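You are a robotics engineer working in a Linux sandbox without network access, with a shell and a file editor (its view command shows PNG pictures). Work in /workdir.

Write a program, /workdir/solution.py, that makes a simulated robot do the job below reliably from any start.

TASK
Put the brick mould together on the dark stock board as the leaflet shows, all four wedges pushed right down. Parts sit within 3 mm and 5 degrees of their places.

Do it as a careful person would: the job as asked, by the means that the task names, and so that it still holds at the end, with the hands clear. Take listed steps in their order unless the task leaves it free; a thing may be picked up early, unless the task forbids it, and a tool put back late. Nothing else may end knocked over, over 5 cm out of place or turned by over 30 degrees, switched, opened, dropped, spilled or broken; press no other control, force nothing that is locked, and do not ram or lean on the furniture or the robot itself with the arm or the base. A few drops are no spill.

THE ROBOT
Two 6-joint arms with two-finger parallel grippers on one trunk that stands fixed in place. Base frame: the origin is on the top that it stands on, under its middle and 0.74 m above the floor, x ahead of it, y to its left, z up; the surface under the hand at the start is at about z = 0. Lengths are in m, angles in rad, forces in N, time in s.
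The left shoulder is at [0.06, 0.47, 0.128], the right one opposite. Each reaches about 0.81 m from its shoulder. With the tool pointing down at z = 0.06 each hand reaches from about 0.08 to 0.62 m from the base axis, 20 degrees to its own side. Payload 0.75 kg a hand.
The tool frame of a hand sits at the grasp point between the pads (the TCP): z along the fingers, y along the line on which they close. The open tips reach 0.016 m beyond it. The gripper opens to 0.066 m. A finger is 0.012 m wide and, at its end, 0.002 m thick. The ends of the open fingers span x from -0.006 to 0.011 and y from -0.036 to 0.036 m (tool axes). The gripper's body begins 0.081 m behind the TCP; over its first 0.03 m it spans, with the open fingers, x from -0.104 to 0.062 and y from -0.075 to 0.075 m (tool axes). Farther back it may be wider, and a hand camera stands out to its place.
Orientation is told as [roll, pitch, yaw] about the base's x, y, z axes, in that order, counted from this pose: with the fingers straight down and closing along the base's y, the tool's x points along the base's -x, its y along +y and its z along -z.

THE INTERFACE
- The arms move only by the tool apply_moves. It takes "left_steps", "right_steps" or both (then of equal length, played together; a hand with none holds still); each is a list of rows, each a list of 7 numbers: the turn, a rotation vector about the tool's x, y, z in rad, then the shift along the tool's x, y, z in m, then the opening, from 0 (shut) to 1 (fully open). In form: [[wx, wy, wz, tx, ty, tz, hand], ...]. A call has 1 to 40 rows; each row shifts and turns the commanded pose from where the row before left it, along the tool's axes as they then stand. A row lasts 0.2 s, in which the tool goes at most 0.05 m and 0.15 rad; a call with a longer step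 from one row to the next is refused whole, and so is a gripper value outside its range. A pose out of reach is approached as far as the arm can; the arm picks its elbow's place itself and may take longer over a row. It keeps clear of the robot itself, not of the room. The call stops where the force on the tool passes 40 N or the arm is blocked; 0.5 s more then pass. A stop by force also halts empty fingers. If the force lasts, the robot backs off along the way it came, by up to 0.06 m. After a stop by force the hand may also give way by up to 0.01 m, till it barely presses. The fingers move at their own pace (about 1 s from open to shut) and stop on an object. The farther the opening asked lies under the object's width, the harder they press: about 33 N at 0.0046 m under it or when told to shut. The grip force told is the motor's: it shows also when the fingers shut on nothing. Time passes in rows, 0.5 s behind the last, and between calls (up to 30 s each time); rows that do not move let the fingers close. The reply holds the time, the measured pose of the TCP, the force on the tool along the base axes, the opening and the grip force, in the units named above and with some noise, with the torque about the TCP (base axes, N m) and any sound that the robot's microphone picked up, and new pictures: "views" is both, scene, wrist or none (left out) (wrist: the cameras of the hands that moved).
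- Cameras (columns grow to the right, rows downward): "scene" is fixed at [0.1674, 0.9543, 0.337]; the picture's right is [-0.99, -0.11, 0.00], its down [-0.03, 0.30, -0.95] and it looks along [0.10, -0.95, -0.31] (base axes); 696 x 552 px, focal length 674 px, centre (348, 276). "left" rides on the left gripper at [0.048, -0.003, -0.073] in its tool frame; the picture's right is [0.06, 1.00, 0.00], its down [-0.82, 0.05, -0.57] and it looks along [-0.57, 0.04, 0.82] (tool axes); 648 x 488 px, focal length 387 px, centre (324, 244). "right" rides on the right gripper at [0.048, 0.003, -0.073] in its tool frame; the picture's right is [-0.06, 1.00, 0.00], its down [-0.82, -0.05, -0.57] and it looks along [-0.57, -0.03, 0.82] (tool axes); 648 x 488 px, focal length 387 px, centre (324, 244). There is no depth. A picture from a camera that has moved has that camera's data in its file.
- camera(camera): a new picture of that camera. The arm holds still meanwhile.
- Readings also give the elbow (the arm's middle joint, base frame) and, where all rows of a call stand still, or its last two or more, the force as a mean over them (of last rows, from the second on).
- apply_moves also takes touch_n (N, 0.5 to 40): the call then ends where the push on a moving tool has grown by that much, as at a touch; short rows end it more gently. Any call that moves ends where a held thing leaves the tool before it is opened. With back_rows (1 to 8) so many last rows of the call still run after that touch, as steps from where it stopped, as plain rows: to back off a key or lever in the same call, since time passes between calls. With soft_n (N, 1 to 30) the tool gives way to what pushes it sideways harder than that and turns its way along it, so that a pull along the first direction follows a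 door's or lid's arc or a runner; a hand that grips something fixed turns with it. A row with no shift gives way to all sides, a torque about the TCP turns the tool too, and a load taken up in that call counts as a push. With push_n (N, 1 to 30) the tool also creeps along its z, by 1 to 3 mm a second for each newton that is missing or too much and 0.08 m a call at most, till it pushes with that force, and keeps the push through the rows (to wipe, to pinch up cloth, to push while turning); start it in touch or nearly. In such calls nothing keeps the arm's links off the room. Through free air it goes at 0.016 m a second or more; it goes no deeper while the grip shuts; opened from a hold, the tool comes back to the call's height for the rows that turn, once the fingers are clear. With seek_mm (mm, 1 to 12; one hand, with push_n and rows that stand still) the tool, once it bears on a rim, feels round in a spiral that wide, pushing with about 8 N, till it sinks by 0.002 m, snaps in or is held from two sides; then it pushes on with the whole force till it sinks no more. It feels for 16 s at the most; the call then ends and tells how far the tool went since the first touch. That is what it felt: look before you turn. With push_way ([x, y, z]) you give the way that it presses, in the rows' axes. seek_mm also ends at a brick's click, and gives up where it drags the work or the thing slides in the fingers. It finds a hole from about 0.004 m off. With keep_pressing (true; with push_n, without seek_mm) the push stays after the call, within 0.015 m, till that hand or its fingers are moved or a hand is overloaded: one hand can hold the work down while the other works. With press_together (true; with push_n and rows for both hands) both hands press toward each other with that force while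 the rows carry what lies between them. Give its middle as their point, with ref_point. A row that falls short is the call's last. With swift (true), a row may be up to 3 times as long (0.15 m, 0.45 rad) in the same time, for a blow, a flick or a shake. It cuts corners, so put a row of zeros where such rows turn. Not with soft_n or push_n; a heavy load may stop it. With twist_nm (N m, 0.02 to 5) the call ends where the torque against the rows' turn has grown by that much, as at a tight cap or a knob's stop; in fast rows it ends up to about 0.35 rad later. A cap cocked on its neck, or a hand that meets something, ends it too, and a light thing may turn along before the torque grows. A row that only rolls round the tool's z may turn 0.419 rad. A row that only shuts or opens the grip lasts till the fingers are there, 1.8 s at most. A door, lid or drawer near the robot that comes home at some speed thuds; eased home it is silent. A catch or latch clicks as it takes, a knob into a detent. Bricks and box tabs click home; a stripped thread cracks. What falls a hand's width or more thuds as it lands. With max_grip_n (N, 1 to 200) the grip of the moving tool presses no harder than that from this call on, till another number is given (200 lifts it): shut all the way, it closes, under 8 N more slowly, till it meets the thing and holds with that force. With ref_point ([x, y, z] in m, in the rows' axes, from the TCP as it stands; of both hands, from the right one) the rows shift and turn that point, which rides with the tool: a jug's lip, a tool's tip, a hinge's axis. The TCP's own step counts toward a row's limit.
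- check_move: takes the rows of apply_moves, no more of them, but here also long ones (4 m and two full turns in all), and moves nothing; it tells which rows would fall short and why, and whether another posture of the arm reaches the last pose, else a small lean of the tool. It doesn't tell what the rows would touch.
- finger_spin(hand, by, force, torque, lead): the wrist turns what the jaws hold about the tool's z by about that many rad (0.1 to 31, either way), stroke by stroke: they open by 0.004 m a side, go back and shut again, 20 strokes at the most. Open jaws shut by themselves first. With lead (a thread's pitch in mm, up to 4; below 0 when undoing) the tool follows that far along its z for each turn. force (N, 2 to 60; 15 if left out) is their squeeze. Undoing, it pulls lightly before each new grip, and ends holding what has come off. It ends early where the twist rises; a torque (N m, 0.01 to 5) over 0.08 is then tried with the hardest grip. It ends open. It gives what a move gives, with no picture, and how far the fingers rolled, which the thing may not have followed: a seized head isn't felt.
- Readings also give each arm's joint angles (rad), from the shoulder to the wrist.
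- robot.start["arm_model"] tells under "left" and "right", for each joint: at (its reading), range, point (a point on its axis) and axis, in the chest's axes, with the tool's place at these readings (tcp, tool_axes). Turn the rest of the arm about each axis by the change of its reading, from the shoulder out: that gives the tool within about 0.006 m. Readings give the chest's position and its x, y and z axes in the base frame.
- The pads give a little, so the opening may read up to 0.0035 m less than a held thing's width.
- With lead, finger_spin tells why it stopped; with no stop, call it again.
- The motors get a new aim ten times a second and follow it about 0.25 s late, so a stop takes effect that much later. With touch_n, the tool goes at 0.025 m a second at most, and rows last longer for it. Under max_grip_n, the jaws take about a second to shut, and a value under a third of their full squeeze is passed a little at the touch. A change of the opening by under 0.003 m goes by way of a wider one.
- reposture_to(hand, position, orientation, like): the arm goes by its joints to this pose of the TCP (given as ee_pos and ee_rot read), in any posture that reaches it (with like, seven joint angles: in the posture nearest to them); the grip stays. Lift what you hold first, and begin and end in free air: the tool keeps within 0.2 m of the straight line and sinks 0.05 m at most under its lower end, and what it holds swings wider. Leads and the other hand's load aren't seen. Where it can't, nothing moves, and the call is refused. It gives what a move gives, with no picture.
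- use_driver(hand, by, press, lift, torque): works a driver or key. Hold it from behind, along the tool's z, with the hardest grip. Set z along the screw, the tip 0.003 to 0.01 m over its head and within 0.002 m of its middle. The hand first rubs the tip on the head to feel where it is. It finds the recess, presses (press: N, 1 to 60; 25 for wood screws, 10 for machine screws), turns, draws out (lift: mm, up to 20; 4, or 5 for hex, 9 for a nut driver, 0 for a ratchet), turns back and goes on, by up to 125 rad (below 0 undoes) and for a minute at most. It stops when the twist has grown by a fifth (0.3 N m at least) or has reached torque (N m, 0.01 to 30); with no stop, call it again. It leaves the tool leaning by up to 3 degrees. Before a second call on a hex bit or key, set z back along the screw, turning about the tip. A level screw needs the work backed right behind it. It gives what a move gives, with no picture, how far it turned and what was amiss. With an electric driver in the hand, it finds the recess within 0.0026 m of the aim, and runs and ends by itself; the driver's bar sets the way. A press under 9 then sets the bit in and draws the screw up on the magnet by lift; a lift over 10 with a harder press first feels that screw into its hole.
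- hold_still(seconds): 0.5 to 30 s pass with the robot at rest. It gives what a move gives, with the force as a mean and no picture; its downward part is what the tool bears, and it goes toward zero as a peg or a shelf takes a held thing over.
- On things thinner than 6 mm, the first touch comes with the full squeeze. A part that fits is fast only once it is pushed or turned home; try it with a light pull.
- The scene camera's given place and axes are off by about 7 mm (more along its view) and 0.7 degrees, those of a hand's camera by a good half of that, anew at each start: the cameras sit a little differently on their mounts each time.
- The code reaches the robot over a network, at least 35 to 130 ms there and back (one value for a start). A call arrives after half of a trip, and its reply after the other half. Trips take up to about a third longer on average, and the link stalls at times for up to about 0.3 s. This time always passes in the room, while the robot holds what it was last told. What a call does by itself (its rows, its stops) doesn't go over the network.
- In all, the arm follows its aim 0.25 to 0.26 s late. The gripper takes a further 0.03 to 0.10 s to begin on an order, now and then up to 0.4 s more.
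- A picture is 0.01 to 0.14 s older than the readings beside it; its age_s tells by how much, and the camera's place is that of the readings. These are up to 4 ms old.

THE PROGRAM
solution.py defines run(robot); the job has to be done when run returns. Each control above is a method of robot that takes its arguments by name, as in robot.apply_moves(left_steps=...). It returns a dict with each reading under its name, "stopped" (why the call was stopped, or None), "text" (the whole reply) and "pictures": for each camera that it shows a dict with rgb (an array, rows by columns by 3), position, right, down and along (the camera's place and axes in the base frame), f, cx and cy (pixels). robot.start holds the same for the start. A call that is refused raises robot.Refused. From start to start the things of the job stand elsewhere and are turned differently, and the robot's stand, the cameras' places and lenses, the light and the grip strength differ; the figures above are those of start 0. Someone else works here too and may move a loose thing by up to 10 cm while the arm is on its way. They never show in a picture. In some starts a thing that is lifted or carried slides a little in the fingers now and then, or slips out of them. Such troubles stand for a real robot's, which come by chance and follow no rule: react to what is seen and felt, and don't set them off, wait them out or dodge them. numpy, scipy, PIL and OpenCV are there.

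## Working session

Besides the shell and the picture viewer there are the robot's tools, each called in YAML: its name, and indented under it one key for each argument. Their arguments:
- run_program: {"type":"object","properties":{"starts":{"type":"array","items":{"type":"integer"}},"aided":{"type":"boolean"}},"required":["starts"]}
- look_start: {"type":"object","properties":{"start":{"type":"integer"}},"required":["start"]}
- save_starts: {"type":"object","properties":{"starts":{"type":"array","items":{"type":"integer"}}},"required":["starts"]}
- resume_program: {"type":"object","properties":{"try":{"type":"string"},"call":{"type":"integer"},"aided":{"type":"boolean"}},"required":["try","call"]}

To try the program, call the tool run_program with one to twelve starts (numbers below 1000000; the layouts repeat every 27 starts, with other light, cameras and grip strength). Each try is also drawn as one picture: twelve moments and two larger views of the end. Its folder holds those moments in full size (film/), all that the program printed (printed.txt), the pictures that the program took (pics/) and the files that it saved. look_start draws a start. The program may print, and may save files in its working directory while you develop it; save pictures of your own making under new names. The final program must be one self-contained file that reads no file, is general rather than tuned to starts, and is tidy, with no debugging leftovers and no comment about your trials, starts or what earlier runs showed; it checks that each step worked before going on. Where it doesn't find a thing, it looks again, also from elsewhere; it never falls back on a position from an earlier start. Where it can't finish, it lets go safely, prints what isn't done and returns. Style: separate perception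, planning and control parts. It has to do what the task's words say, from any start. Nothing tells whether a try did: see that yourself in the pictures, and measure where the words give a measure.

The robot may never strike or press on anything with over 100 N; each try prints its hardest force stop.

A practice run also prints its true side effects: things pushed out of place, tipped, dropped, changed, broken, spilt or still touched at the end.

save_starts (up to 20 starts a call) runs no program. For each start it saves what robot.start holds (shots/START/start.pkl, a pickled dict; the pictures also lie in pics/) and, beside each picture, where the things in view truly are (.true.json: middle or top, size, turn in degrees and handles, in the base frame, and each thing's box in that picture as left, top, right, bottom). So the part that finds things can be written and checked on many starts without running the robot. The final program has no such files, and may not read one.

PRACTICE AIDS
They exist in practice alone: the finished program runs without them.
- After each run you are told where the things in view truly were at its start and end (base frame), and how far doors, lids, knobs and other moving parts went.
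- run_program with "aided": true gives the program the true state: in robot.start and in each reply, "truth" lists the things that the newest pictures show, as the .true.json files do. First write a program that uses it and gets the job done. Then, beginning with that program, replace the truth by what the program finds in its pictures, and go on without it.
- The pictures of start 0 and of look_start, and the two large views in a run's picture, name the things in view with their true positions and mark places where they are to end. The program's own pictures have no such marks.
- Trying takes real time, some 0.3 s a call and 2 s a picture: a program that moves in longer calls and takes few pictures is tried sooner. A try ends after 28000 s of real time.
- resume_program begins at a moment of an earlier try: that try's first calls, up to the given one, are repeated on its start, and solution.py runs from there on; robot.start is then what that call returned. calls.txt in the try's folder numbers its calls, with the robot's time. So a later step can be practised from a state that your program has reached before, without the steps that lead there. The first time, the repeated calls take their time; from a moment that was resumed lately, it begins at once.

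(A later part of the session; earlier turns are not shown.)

View /workdir/out/layouts.png

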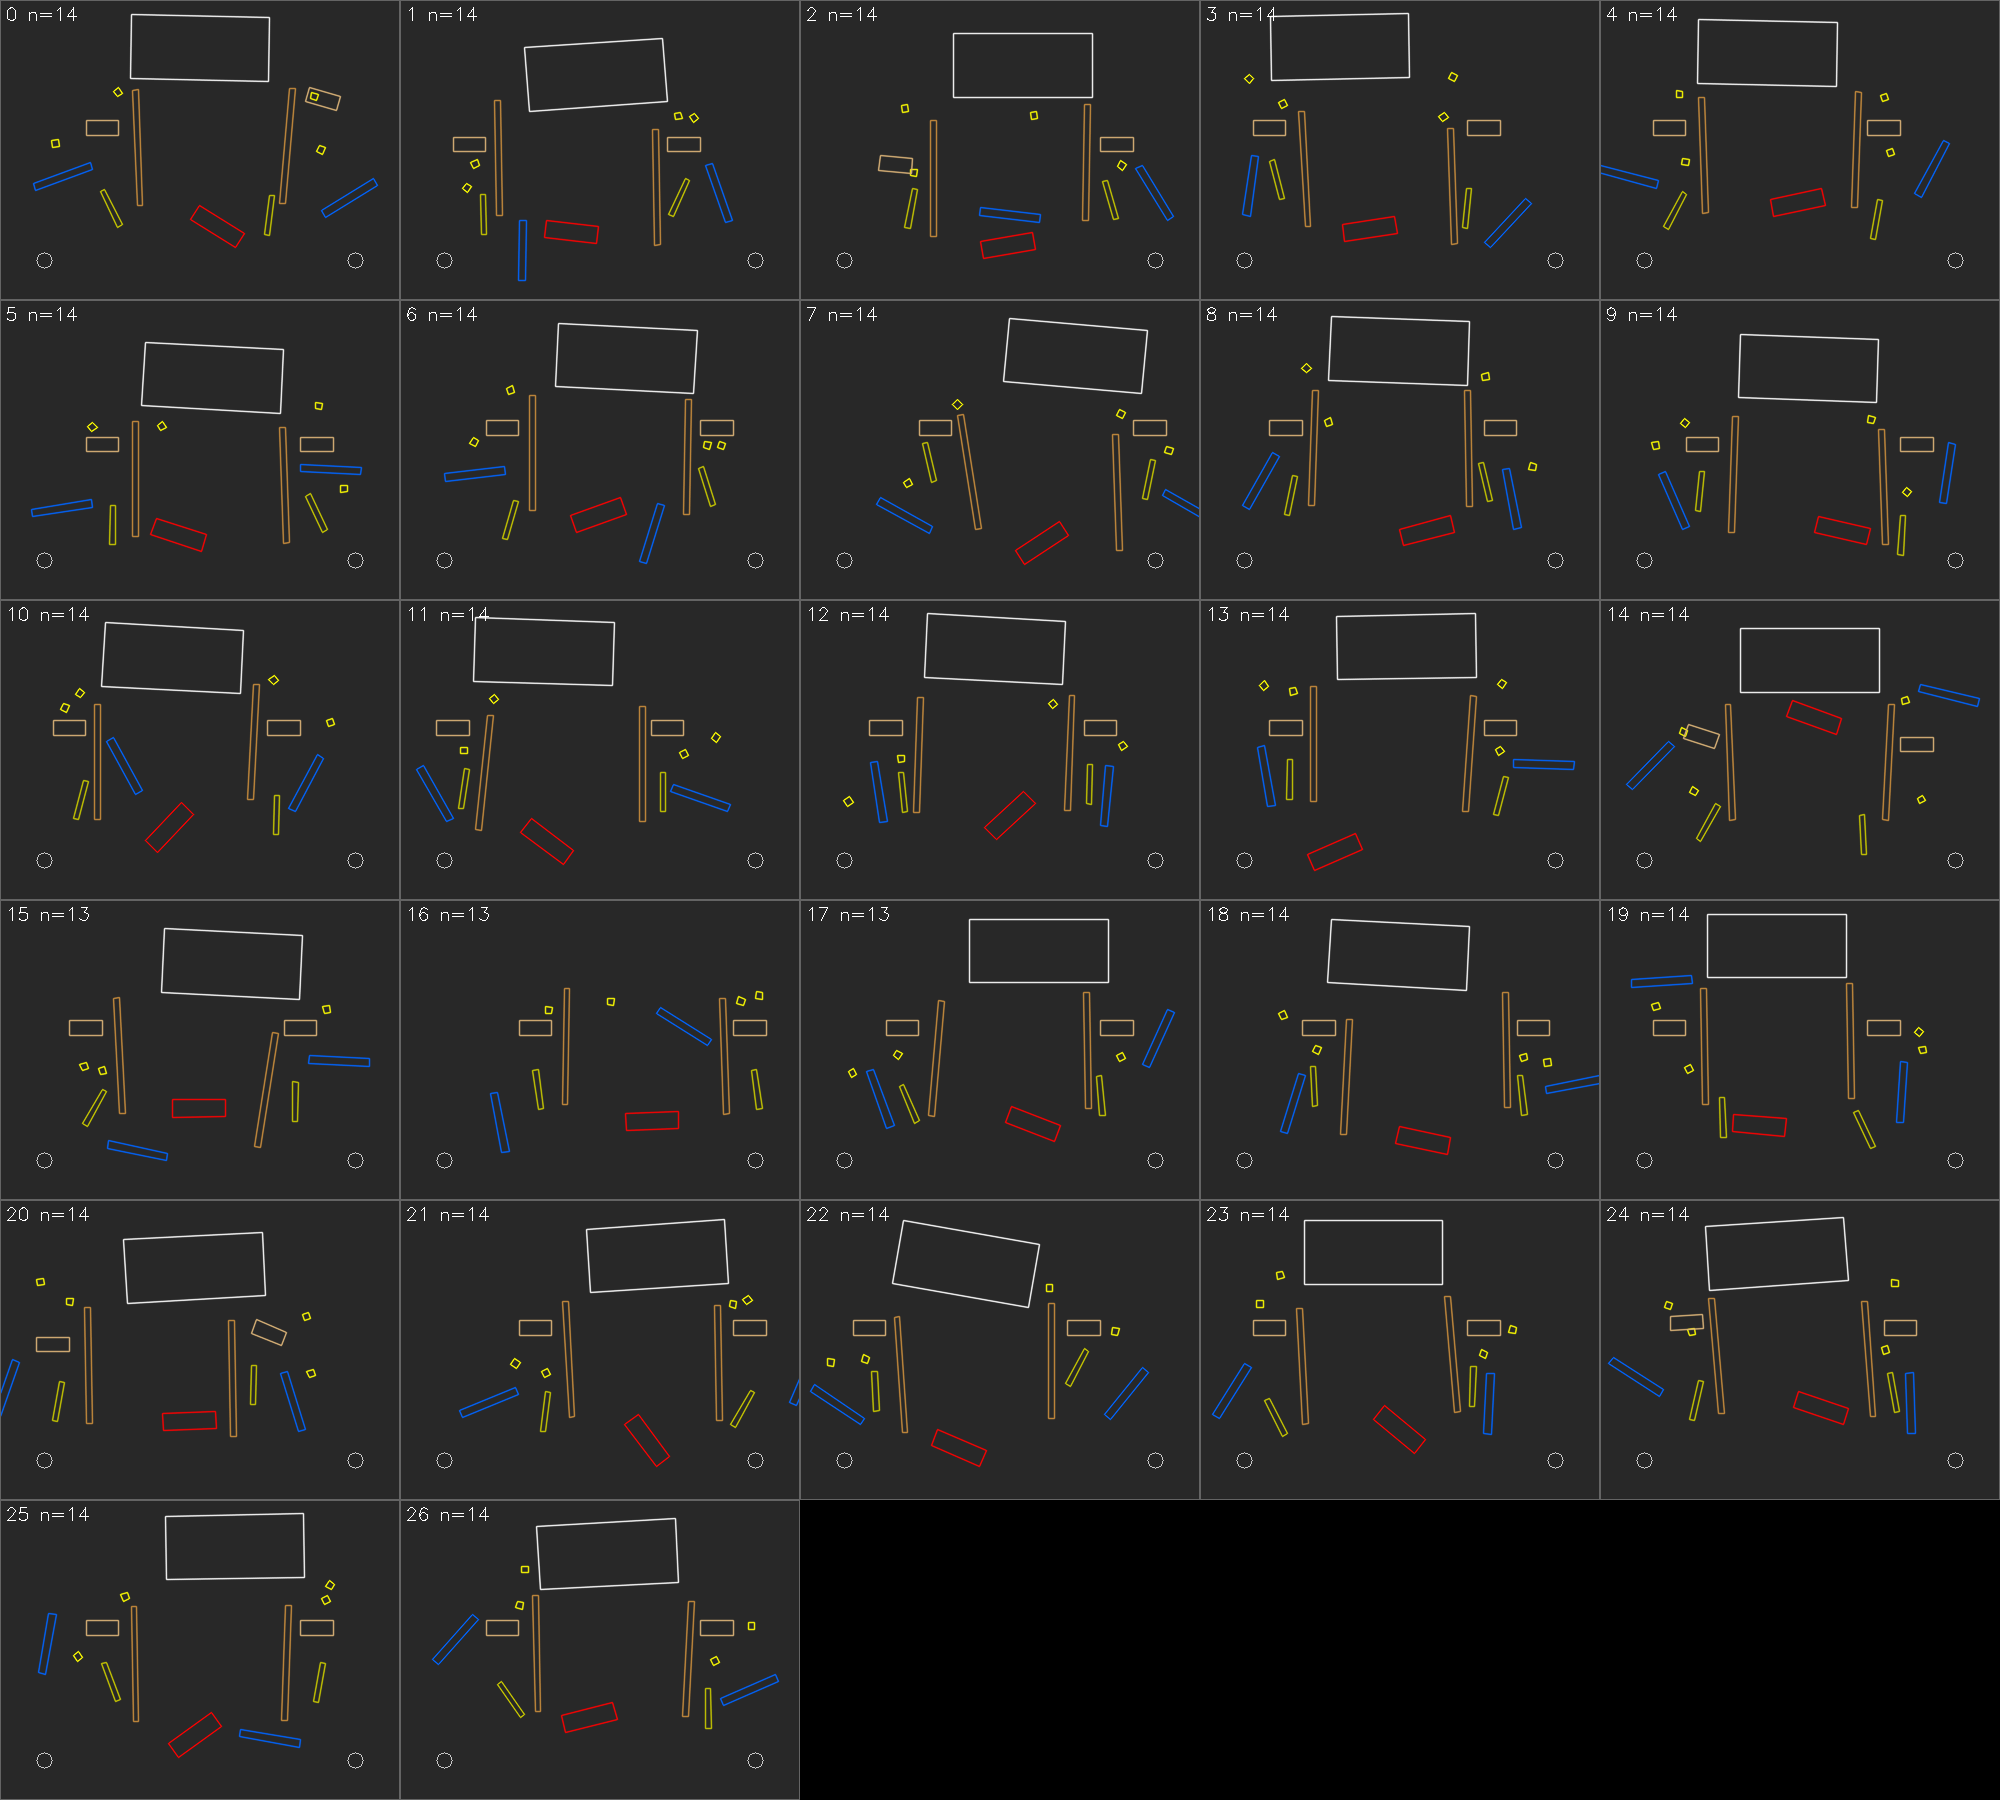

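View /workdir/out/scene0.png

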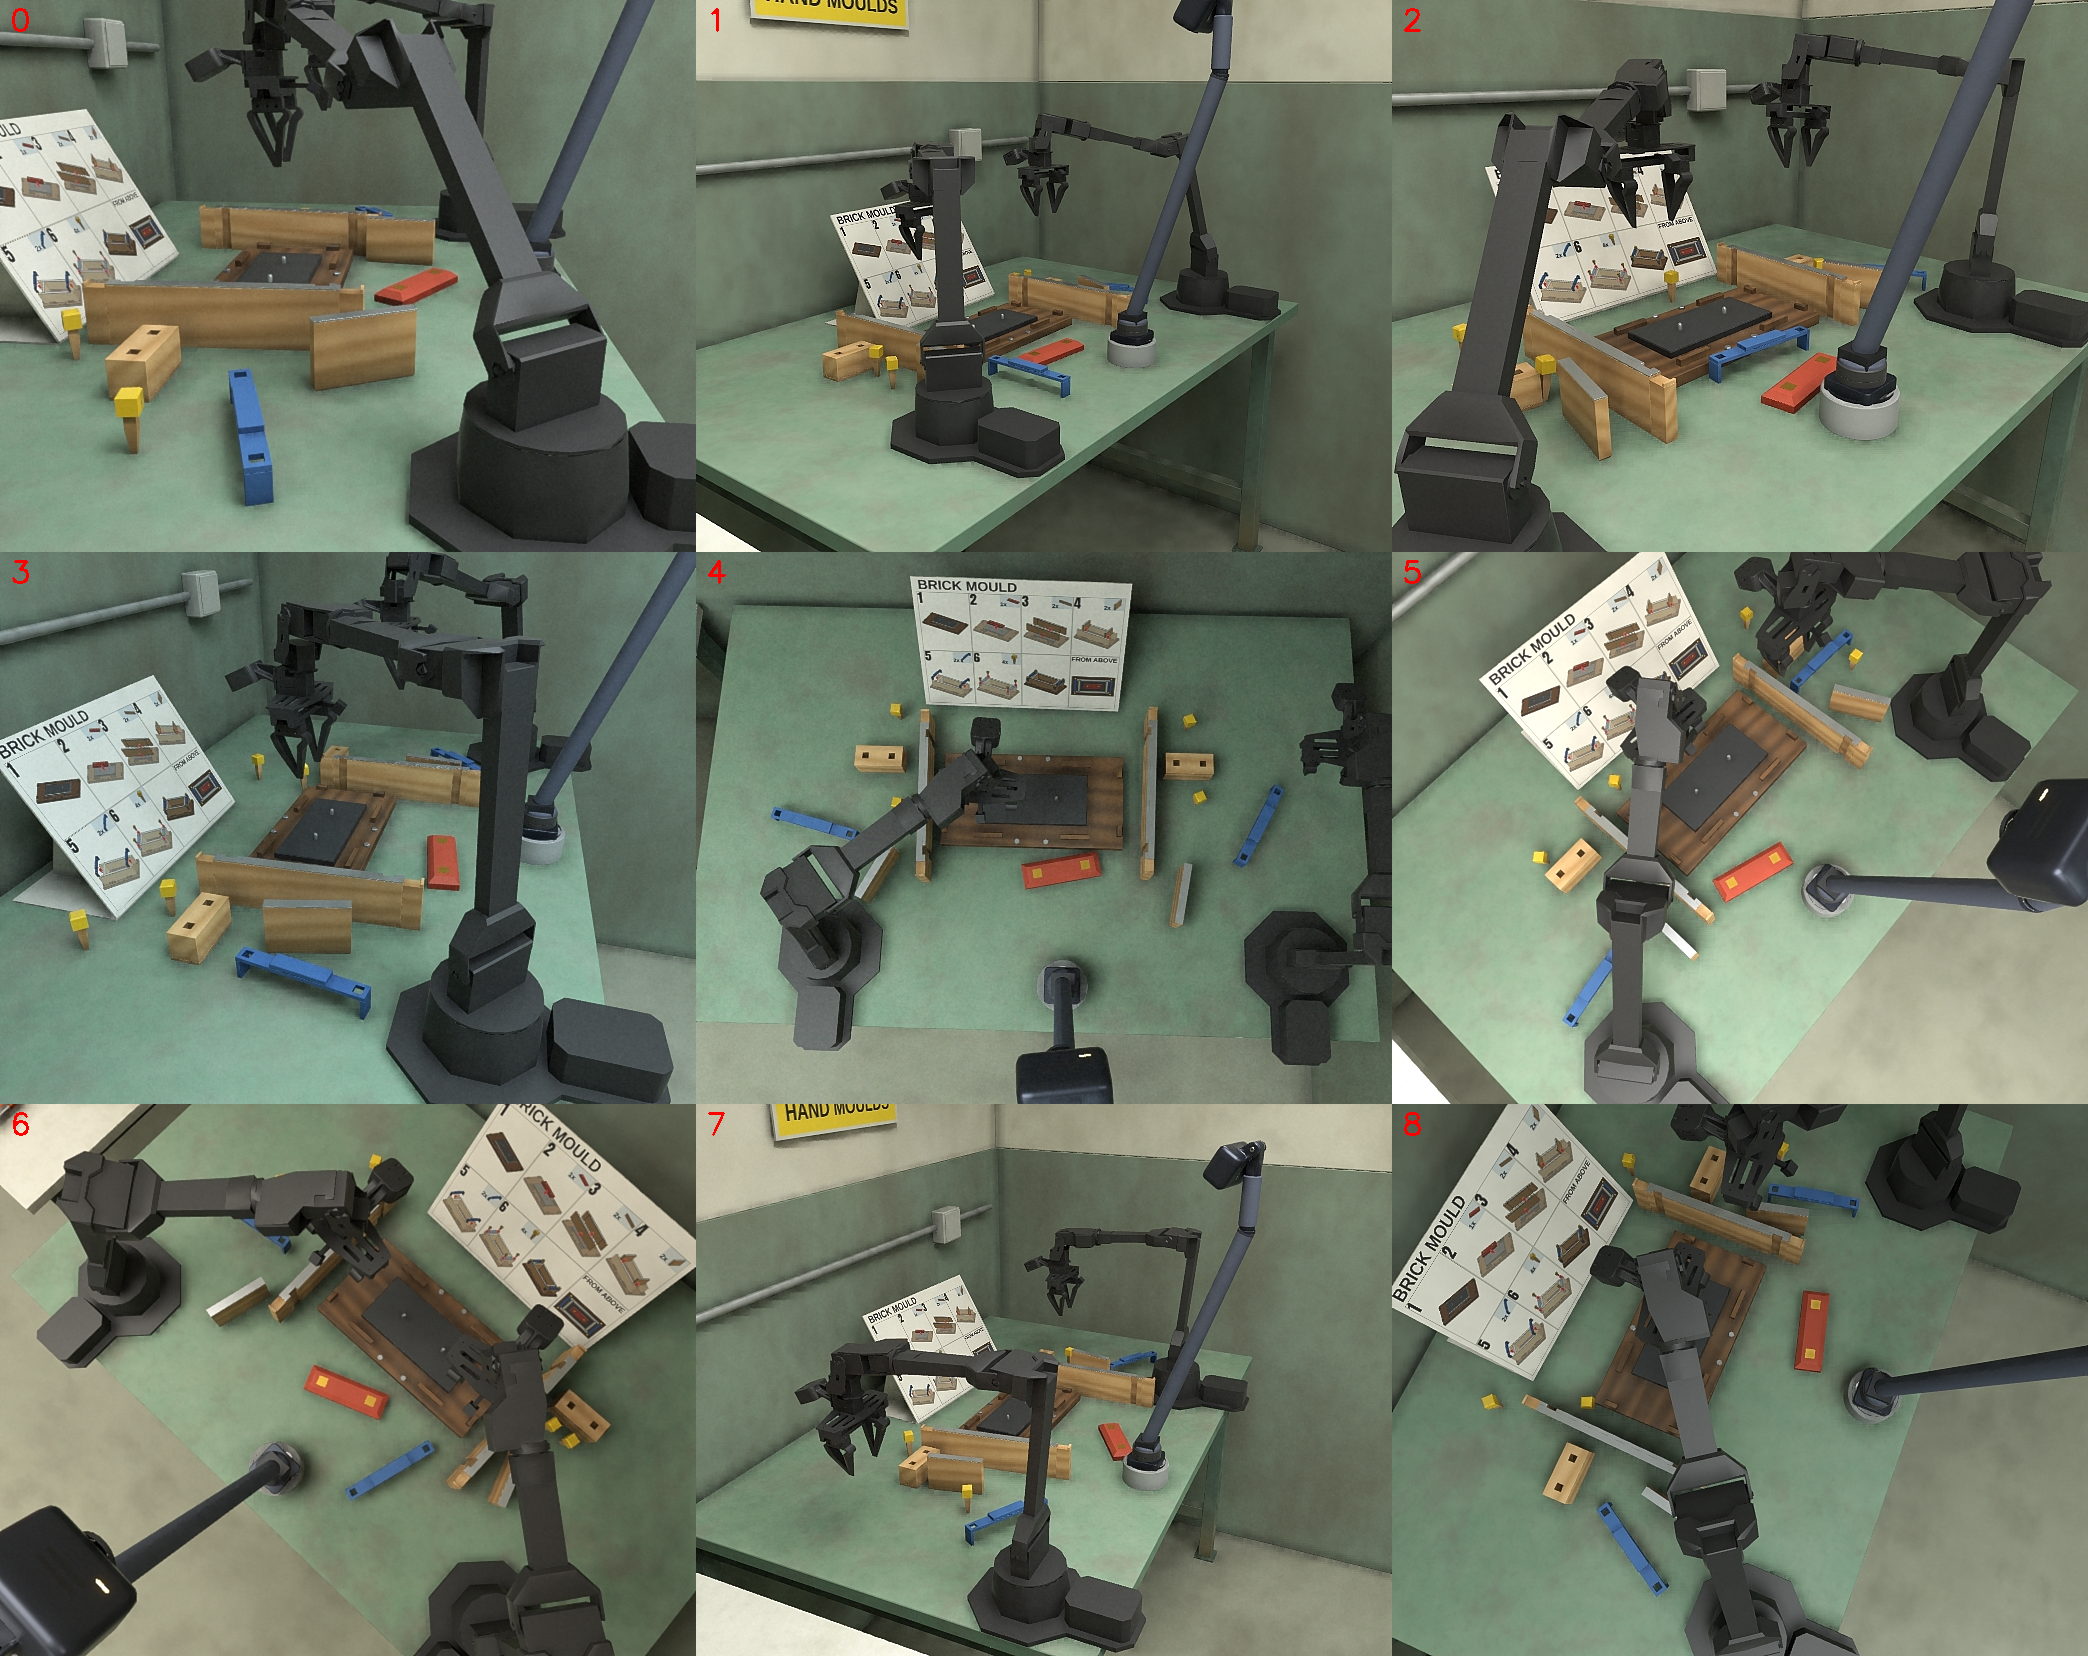

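```bash
cd /workdir; cat > solution.py <<'E'
import numpy as np, os, sys, pickle, time
from scipy.spatial.transform import Rotation as Rot
R0=np.diag([-1.,1,-1])
def rpy(a): return Rot.from_euler('xyz',a).as_matrix()@R0
def run(robot):
    print(os.getcwd(), os.listdir('.'), os.path.exists('/workdir/tools'), sys.version, os.cpu_count())
    print([m for m in dir(robot) if not m.startswith('_')])
    st={'r':robot.start}
    cmd={h:(np.array(robot.start[h+'_ee_pos']),rpy(robot.start[h+'_ee_rot'])) for h in ('left','right')}
    def go(h,p,a,views='wrist',g=1):
        p0,Rr=cmd[h]; R=rpy(a); p=np.array(p,float)
        w=Rot.from_matrix(Rr.T@R).as_rotvec()
        n=int(max(1,np.ceil(max(np.linalg.norm(p-p0)/.025,np.linalg.norm(w)/.1))))
        rows=[];Rc=Rr
        for i in range(n):
            rows.append(list(w/n)+list(Rc.T@(p-p0)/n)+[g]); Rc=Rc@Rot.from_rotvec(w/n).as_matrix()
        rows+= [[0]*6+[g]]*2
        r=robot.apply_moves(**{h+'_steps':[[float(x) for x in q] for q in rows]},views=views)
        cmd[h]=(p,R)
        print('goal',p,a,'got',r[h+'_ee_pos'],r[h+'_ee_rot'],r[h+'_ft_force'],r['stopped'],r['t'])
        return r
    r=go('left',[.45,.12,.27],[0,-.3,0]); print(r['text']); print(r.get('truth'))
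    go('left',[.58,.12,.27],[0,-.3,0])
    go('left',[.58,.0,.27],[0,-.3,0])
    go('left',[.55,.0,.17],[0,-.3,0])
    go('left',[.55,.12,.17],[0,-.3,0])
    go('left',[.35,.3,.25],[0,0,0])
    go('right',[.45,-.15,.27],[0,-.3,0])
    go('right',[.58,-.12,.27],[0,-.3,0])
    go('right',[.55,-.12,.17],[0,-.3,0])
    go('right',[.35,-.1,.25],[0,0,0])
    go('right',[.35,-.0,.25],[0,.5,0])
    for i in range(3):
        r=robot.apply_moves(right_steps=[[0]*6+[1]])
        print(r['right_ee_pos'],r['right_ee_rot'],r['t'])
    go('right',[.35,-.3,.25],[0,0,0],views='both')
E
```

```text
(no output)
```

run_program:
  starts: [4]
  aided: true

```text
start 4: the program ran to its end; ended at 29 s after 15 calls; force stops 0; side effects: none; picture: runs/004_start4/film.png
truly, at the start (base frame, m): frog block middle [0.235, 0.007, 0.01], turned 102.0 degrees; mould side middle [0.378, 0.292, 0.041], turned 2.0 degrees; mould end middle [0.211, 0.378, 0.041], turned -118.0 degrees; steel yoke middle [0.313, 0.521, 0.022], turned -15.0 degrees; wedge middle [0.563, 0.365, 0.031], turned -2.0 degrees; wedge middle [0.357, 0.347, 0.031], turned 172.0 degrees; mould side middle [0.395, -0.171, 0.041], turned 178.0 degrees; mould end middle [0.182, -0.232, 0.041], turned -100.0 degrees; steel yoke middle [0.337, -0.401, 0.022], turned 62.0 degrees; wedge middle [0.386, -0.274, 0.031], turned -66.0 degrees; wedge middle [0.553, -0.256, 0.031], turned -70.0 degrees; wedge holder middle [0.46, -0.255, 0.024], turned -90.0 degrees; wedge holder middle [0.46, 0.395, 0.024], turned -90.0 degrees; leaflet middle [0.688, 0.099, 0.133], turned -91.0 degrees
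truly, at the end (base frame, m): frog block middle [0.235, 0.007, 0.01], turned 102.0 degrees; mould side middle [0.378, 0.292, 0.041], turned 2.0 degrees; mould end middle [0.211, 0.378, 0.041], turned -118.0 degrees; steel yoke middle [0.313, 0.521, 0.022], turned -15.0 degrees; wedge middle [0.563, 0.365, 0.031], turned -2.0 degrees; wedge middle [0.357, 0.347, 0.031], turned 172.0 degrees; mould side middle [0.395, -0.171, 0.041], turned 178.0 degrees; mould end middle [0.182, -0.232, 0.041], turned -100.0 degrees; steel yoke middle [0.337, -0.401, 0.022], turned 62.0 degrees; wedge middle [0.386, -0.274, 0.031], turned -66.0 degrees; wedge middle [0.553, -0.256, 0.031], turned -70.0 degrees; wedge holder middle [0.46, -0.255, 0.024], turned -90.0 degrees; wedge holder middle [0.46, 0.395, 0.024], turned -90.0 degrees
 0.041], 'size': [0.35, 0.018, 0.082], 'yaw': 178.0, 'tilt': 0, 'foot_top_z': [0.0, 0.082]}, {'name': 'mould end', 'centre': [0.182, -0.232, 0.041], 'size': [0.016, 0.12, 0.082], 'yaw': -100.0, 'tilt': 0, 'foot_top_z': [0.0, 0.082]}, {'name': 'steel yoke', 'centre': [0.337, -0.401, 0.022], 'size': [0.023, 0.183, 0.043], 'yaw': 62.0, 'tilt': 0, 'foot_top_z': [0.0, 0.043]}, {'name': 'wedge', 'centre': [0.386, -0.274, 0.031], 'size': [0.02, 0.02, 0.062], 'yaw': -66.0, 'tilt': 0, 'foot_top_z': [0.0, 0.062]}, {'name': 'wedge', 'centre': [0.553, -0.256, 0.031], 'size': [0.02, 0.02, 0.062], 'yaw': -70.0, 'tilt': 0, 'foot_top_z': [0.0, 0.062]}, {'name': 'wedge holder', 'centre': [0.46, -0.255, 0.024], 'size': [0.099, 0.044, 0.048], 'yaw': -90.0, 'tilt': 0, 'foot_top_z': [0.0, 0.048]}, {'name': 'leaflet', 'centre': [0.688, 0.099, 0.133], 'size': [0.42, 0.193, 0.265], 'yaw': -91.0, 'tilt': 0, 'foot_top_z': [0.0, 0.265]}, {'name': 'wedge holder', 'centre': [0.46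, 0.395, 0.024], 'size': [0.099, 0.044, 0.048], 'yaw': -90.0, 'tilt': 0, 'foot_top_z': [0.0, 0.048]}]
goal [0.58 0.12 0.27] [0, -0.3, 0] got [0.4838, 0.1225, 0.2736] [-0.009, -0.3, 0.007] [-5.3, 4.6, -2.9] None 3.3
goal [0.58 0.   0.27] [0, -0.3, 0] got [0.4843, 0.1216, 0.2735] [-0.01, -0.302, 0.009] [2.1, -0.4, 3.3] None 4.1
goal [0.55 0.   0.17] [0, -0.3, 0] got [0.4566, 0.1184, 0.1554] [0.017, -0.274, -0.002] [9.1, -9.2, 1.5] None 6.1
goal [0.55 0.12 0.17] [0, -0.3, 0] got [0.4569, 0.2367, 0.1591] [0.007, -0.277, 0.0] [7.7, -5.4, 1.0] None 8.1
goal [0.35 0.3  0.25] [0, 0, 0] got [0.2583, 0.4194, 0.2464] [-0.012, -0.004, 0.004] [5.7, -1.5, 2.1] None 11.6
goal [ 0.45 -0.15  0.27] [0, -0.3, 0] got [0.4477, -0.1506, 0.2703] [-0.014, -0.298, 0.004] [-7.0, -7.3, -5.6] None 15.4
goal [ 0.58 -0.12  0.27] [0, -0.3, 0] got [0.4997, -0.1367, 0.2692] [-0.008, -0.302, 0.002] [-1.1, -1.2, 0.2] None 16.7
goal [ 0.55 -0.12  0.17] [0, -0.3, 0] got [0.475, -0.1389, 0.1515] [-0.033, -0.281, 0.009] [10.7, 8.7, 2.5] None 18.8
goal [ 0.35 -0.1   0.25] [0, 0, 0] got [0.2753, -0.1149, 0.2367] [-0.03, -0.003, 0.004] [6.3, 9.5, 2.4] None 21.6
goal [ 0.35 -0.    0.25] [0, 0.5, 0] got [0.2737, -0.0345, 0.2463] [0.002, 0.382, -0.007] [-6.9, -10.5, -7.3] None 23.3
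[0.2738, -0.0344, 0.2462] [0.002, 0.382, -0.007] 24.1
[0.2739, -0.0344, 0.2461] [0.002, 0.382, -0.007] 24.9
[0.2739, -0.0344, 0.246] [0.002, 0.382, -0.007] 25.8
goal [ 0.35 -0.3   0.25] [0, 0, 0] got [0.2756, -0.3387, 0.2445] [-0.009, -0.096, -0.001] [4.6, 4.6, 3.5] None 29.2
```

```bash
cd /workdir; ls -R runs/004_start4 | head -80; head -c 2500 runs/004_start4/printed.txt; cat runs/004_start4/calls.txt | cut -c1-300
```

```text
runs/004_start4:
calls.txt
film
film.png
pics
printed.txt
solution.py

runs/004_start4/film:
00_0s.png
01_6s.png
02_6s.png
03_12s.png
04_12s.png
05_17s.png
06_17s.png
07_23s.png
08_23s.png
09_29s.png
10_29s.png
11_29s.png

runs/004_start4/pics:
000_left.json
000_left.png
000_right.json
000_right.png
000_scene.json
000_scene.png
001_left.json
001_left.png
002_left.json
002_left.png
003_left.json
003_left.png
004_left.json
004_left.png
006_left.json
006_left.png
007_left.json
007_left.png
009_right.json
009_right.png
010_right.json
010_right.png
012_right.json
012_right.png
013_right.json
013_right.png
014_right.json
014_right.png
019_right.json
019_right.png
019_scene.json
019_scene.png
/workdir/runs/004_start4 ['.link', 'solution.py', 'printed.txt', 'pics'] True 3.13.15 (main, Aug  5 2026, 12:25:43) [GCC 15.3.0] 2
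['Refused', 'start']
goal [0.45 0.12 0.27] [0, -0.3, 0] got [0.4474, 0.1201, 0.2736] [-0.012, -0.3, 0.005] [-10.0, 9.9, -8.0] None 2.2
t: 2.2
left_ee_pos: [0.4474, 0.1201, 0.2736]
left_ee_rot: [-0.012, -0.3, 0.005]
left_ft_force: [-10.0, 9.9, -8.0]
left_mean force: [-8.26, 8.7, -6.81]
left_moment: [-0.21, -0.13, -0.04]
left_finger_gap: 0.0661
left_grip_force: 0.1
left_joint angles: [0.815, 0.499, 0.0, 0.726, -0.211, 1.696, 0.766]
left_elbow: [0.1941, 0.328, 0.363]
right_ee_pos: [0.3962, -0.4705, 0.2243]
right_ee_rot: [0.002, 0.008, 0.0]
right_ft_force: [-0.1, 0.5, -1.3]
right_mean force: [-0.13, 0.27, -0.3]
right_moment: [-0.03, -0.04, 0.01]
right_finger_gap: 0.0661
right_grip_force: 0.0
right_joint angles: [-0.002, -0.072, 0.0, 1.667, 0.0, 1.557, -0.003]
right_elbow: [0.0981, -0.47, 0.431]
left joints allow a turn about the tool's z of: [3.665, -2.269]
chest position: [-0.0, -0.0, 0.128]
chest axes: [[1.0, 0.0, 0.0], [0.0, 1.0, 0.0], [0.0, 0.0, 1.0]]
[{'name': 'frog block', 'centre': [0.235, 0.007, 0.01], 'size': [0.16, 0.052, 0.02], 'yaw': 102.0, 'tilt': 0, 'foot_top_z': [0.0, 0.02]}, {'name': 'mould side', 'centre': [0.378, 0.292, 0.041], 'size': [0.35, 0.018, 0.082], 'yaw': 2.0, 'tilt': 0, 'foot_top_z': [0.0, 0.082]}, {'name': 'mould end', 'centre': [0.211, 0.378, 0.041], 'size': [0.016, 0.12, 0.082], 'yaw': -118.0, 'tilt': 0, 'foot_top_z': [0.0, 0.082]}, {'name': 'steel yoke', 'centre': [0.313, 0.521, 0.022], 'size': [0.023, 0.183, 0.043], 'yaw': -15.0, 'tilt': 0, 'foot_top_z': [0.0, 0.043]}, {'name': 'wedge', 'centre': [0.563, 0.365, 0.031], 'size': [0.02, 0.02, 0.062], 'yaw': -2.0, 'tilt': 0, 'foot_top_z': [0.0, 0.062]}, {'name': 'wedge', 'centre': [0.357, 0.347, 0.031], 'size': [0.02, 0.02, 0.062], 'yaw': 172.0, 'tilt': 0, 'foot_top_z': [0.0, 0.062]}, {'name': 'mould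 side', 'centre': [0.395, -0.171, 0.041], 'size': [0.35, 0.018, 0.082], 'yaw': 178.0, 'tilt': 0, 'foot_top_z': [0.0, 0.082]}, {'name': 'mould end', 'centre': [0.182, -0.232, 0.041], 'size': [0.016, 0.12, 0.082], 'yaw': -100.0, 'tilt': 0, 'foot_top_z': [0.0, 0.082]}, {'name': 'steel yoke', 'centre': [0.337, -0.401, 0.022], 'size': [0.023, 0.183, 0.043], 'yaw': 62.0, 'tilt': 0, 'foot_top_z': [0.0, 0.043]}, {'name': 'wedge', 'centre': [0.386, -0.274, 0.031], 'size': [0.02, 0.02, 0.062], 'yaw': -66.0, 'tilt': 0, 'foot_top_z': [0.0, 0.062]}, {'name': 'wedge', 'ce1 2.2 s apply_moves
2 3.3 s apply_moves
3 4.1 s apply_moves
4 6.1 s apply_moves
5 8.1 s apply_moves
6 11.6 s apply_moves
7 15.4 s apply_moves
8 16.7 s apply_moves
9 18.8 s apply_moves
10 21.6 s apply_moves
11 23.3 s apply_moves
12 24.1 s apply_moves
13 24.9 s apply_moves
14 25.8 s apply_moves
15 29.2 s apply_moves
```

View /workdir/runs/004_start4/film.png

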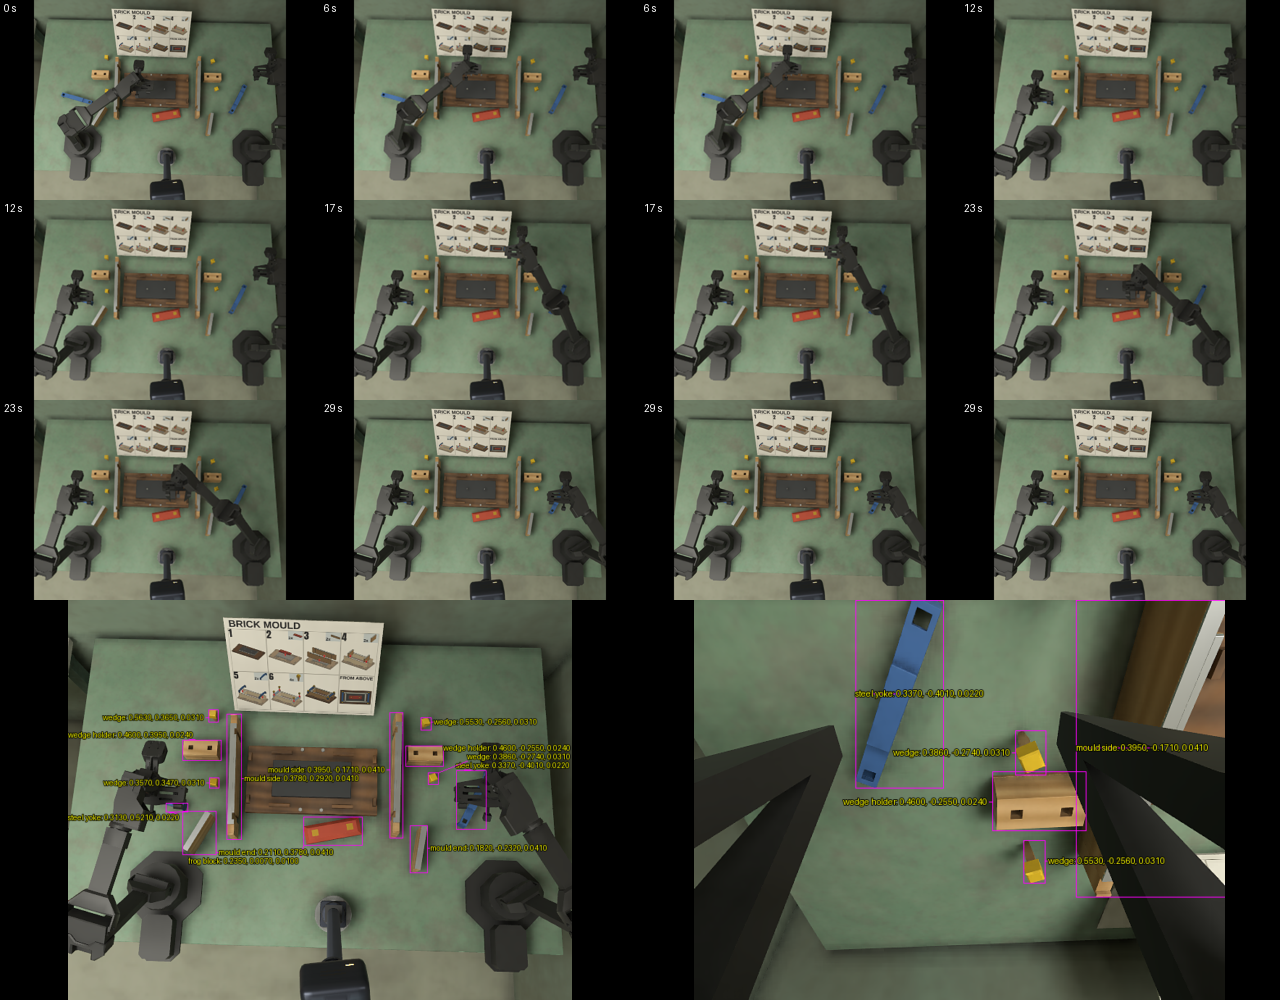

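```bash
cd /workdir; python3 -c "
import cv2,numpy as np
ims=[cv2.rotate(cv2.imread(f'runs/004_start4/pics/{n}.png'),cv2.ROTATE_180) for n in ['001_left','002_left','004_left','006_left','010_right','012_right']]
cv2.imwrite('out/a.png',np.vstack([np.hstack(ims[:3]),np.hstack(ims[3:])]))
"
```

```text
(no output)
```

View /workdir/out/a.png

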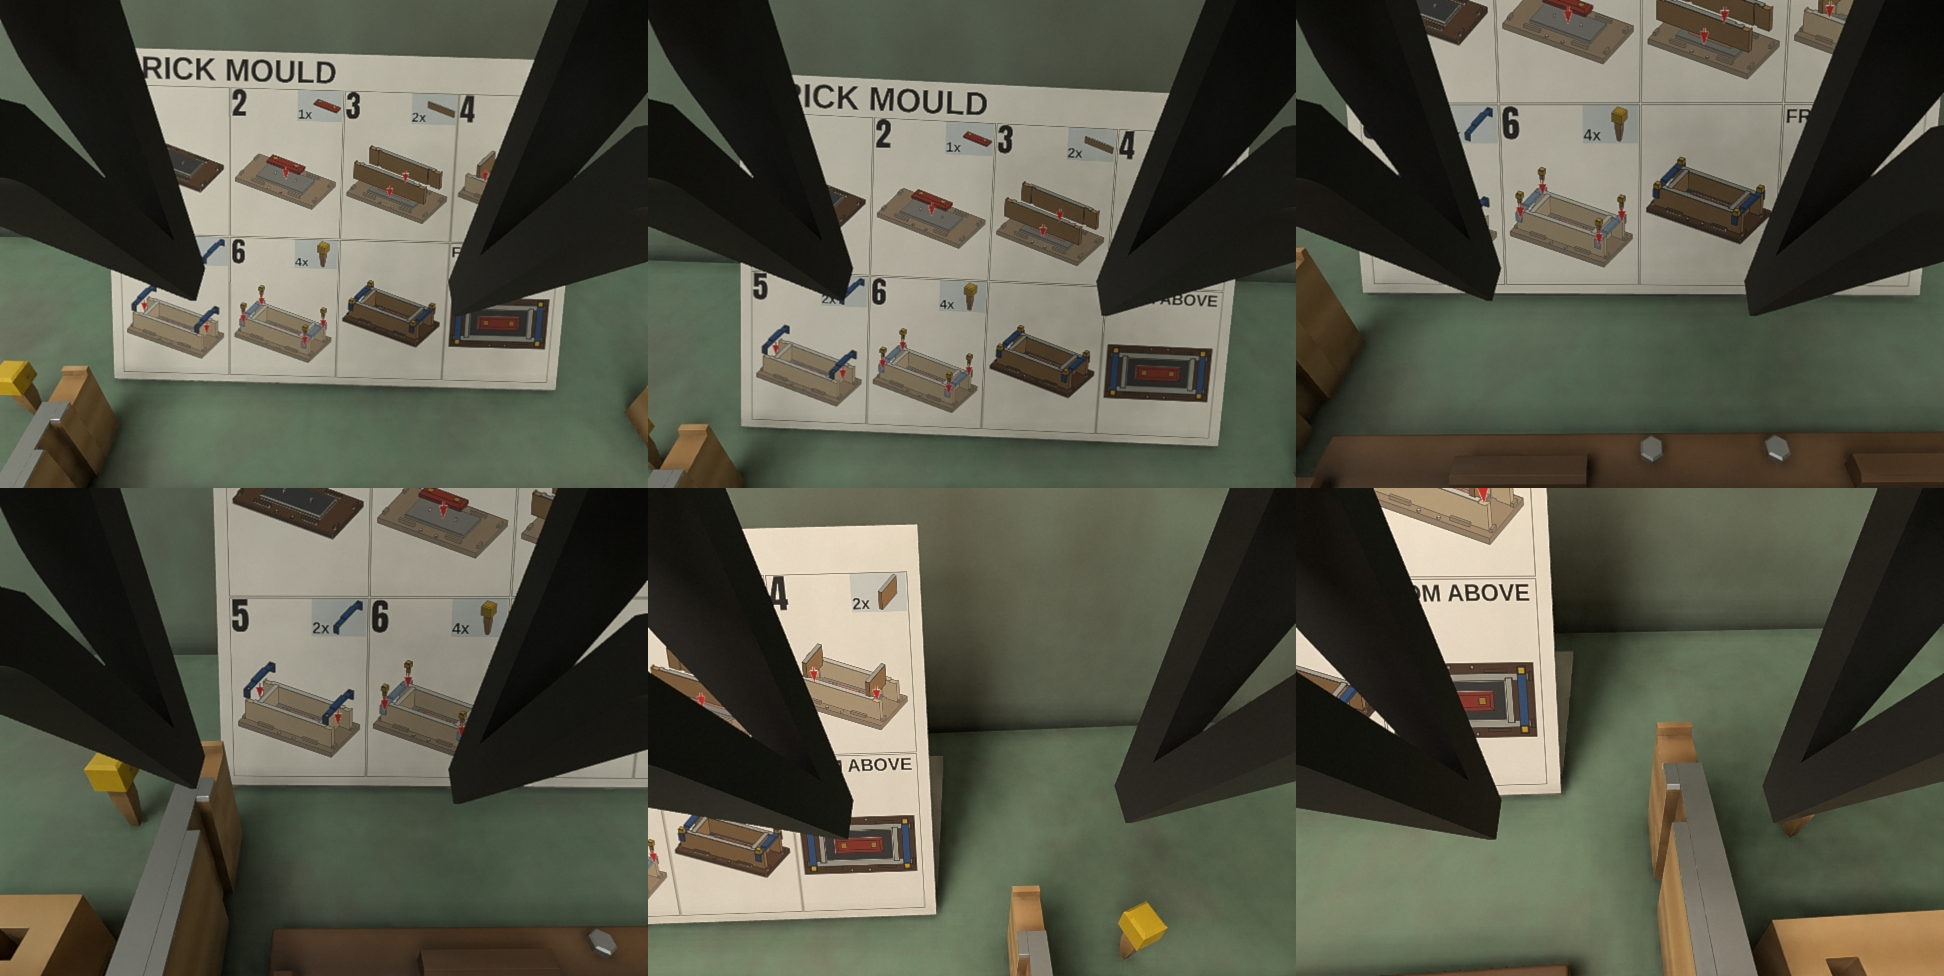

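```bash
cd /workdir; python3 -c "
import cv2,numpy as np
def c(n,x,y,w=170,h=130):
    im=cv2.rotate(cv2.imread(f'runs/004_start4/pics/{n}.png'),cv2.ROTATE_180)[y:y+h,x:x+w].astype(float)
    im=np.clip(im*230/np.percentile(im,90),0,255).astype(np.uint8)
    return cv2.resize(im,None,fx=3.6,fy=3.6,interpolation=cv2.INTER_CUBIC)
ims=[c('002_left',320,160),c('010_right',120,130),c('006_left',215,160),c('004_left',200,150),c('004_left',330,135),c('002_left',430,310)]
cv2.imwrite('out/a.png',np.vstack([np.hstack(ims[:3]),np.hstack(ims[3:])]))
"
```

```text
(no output)
```

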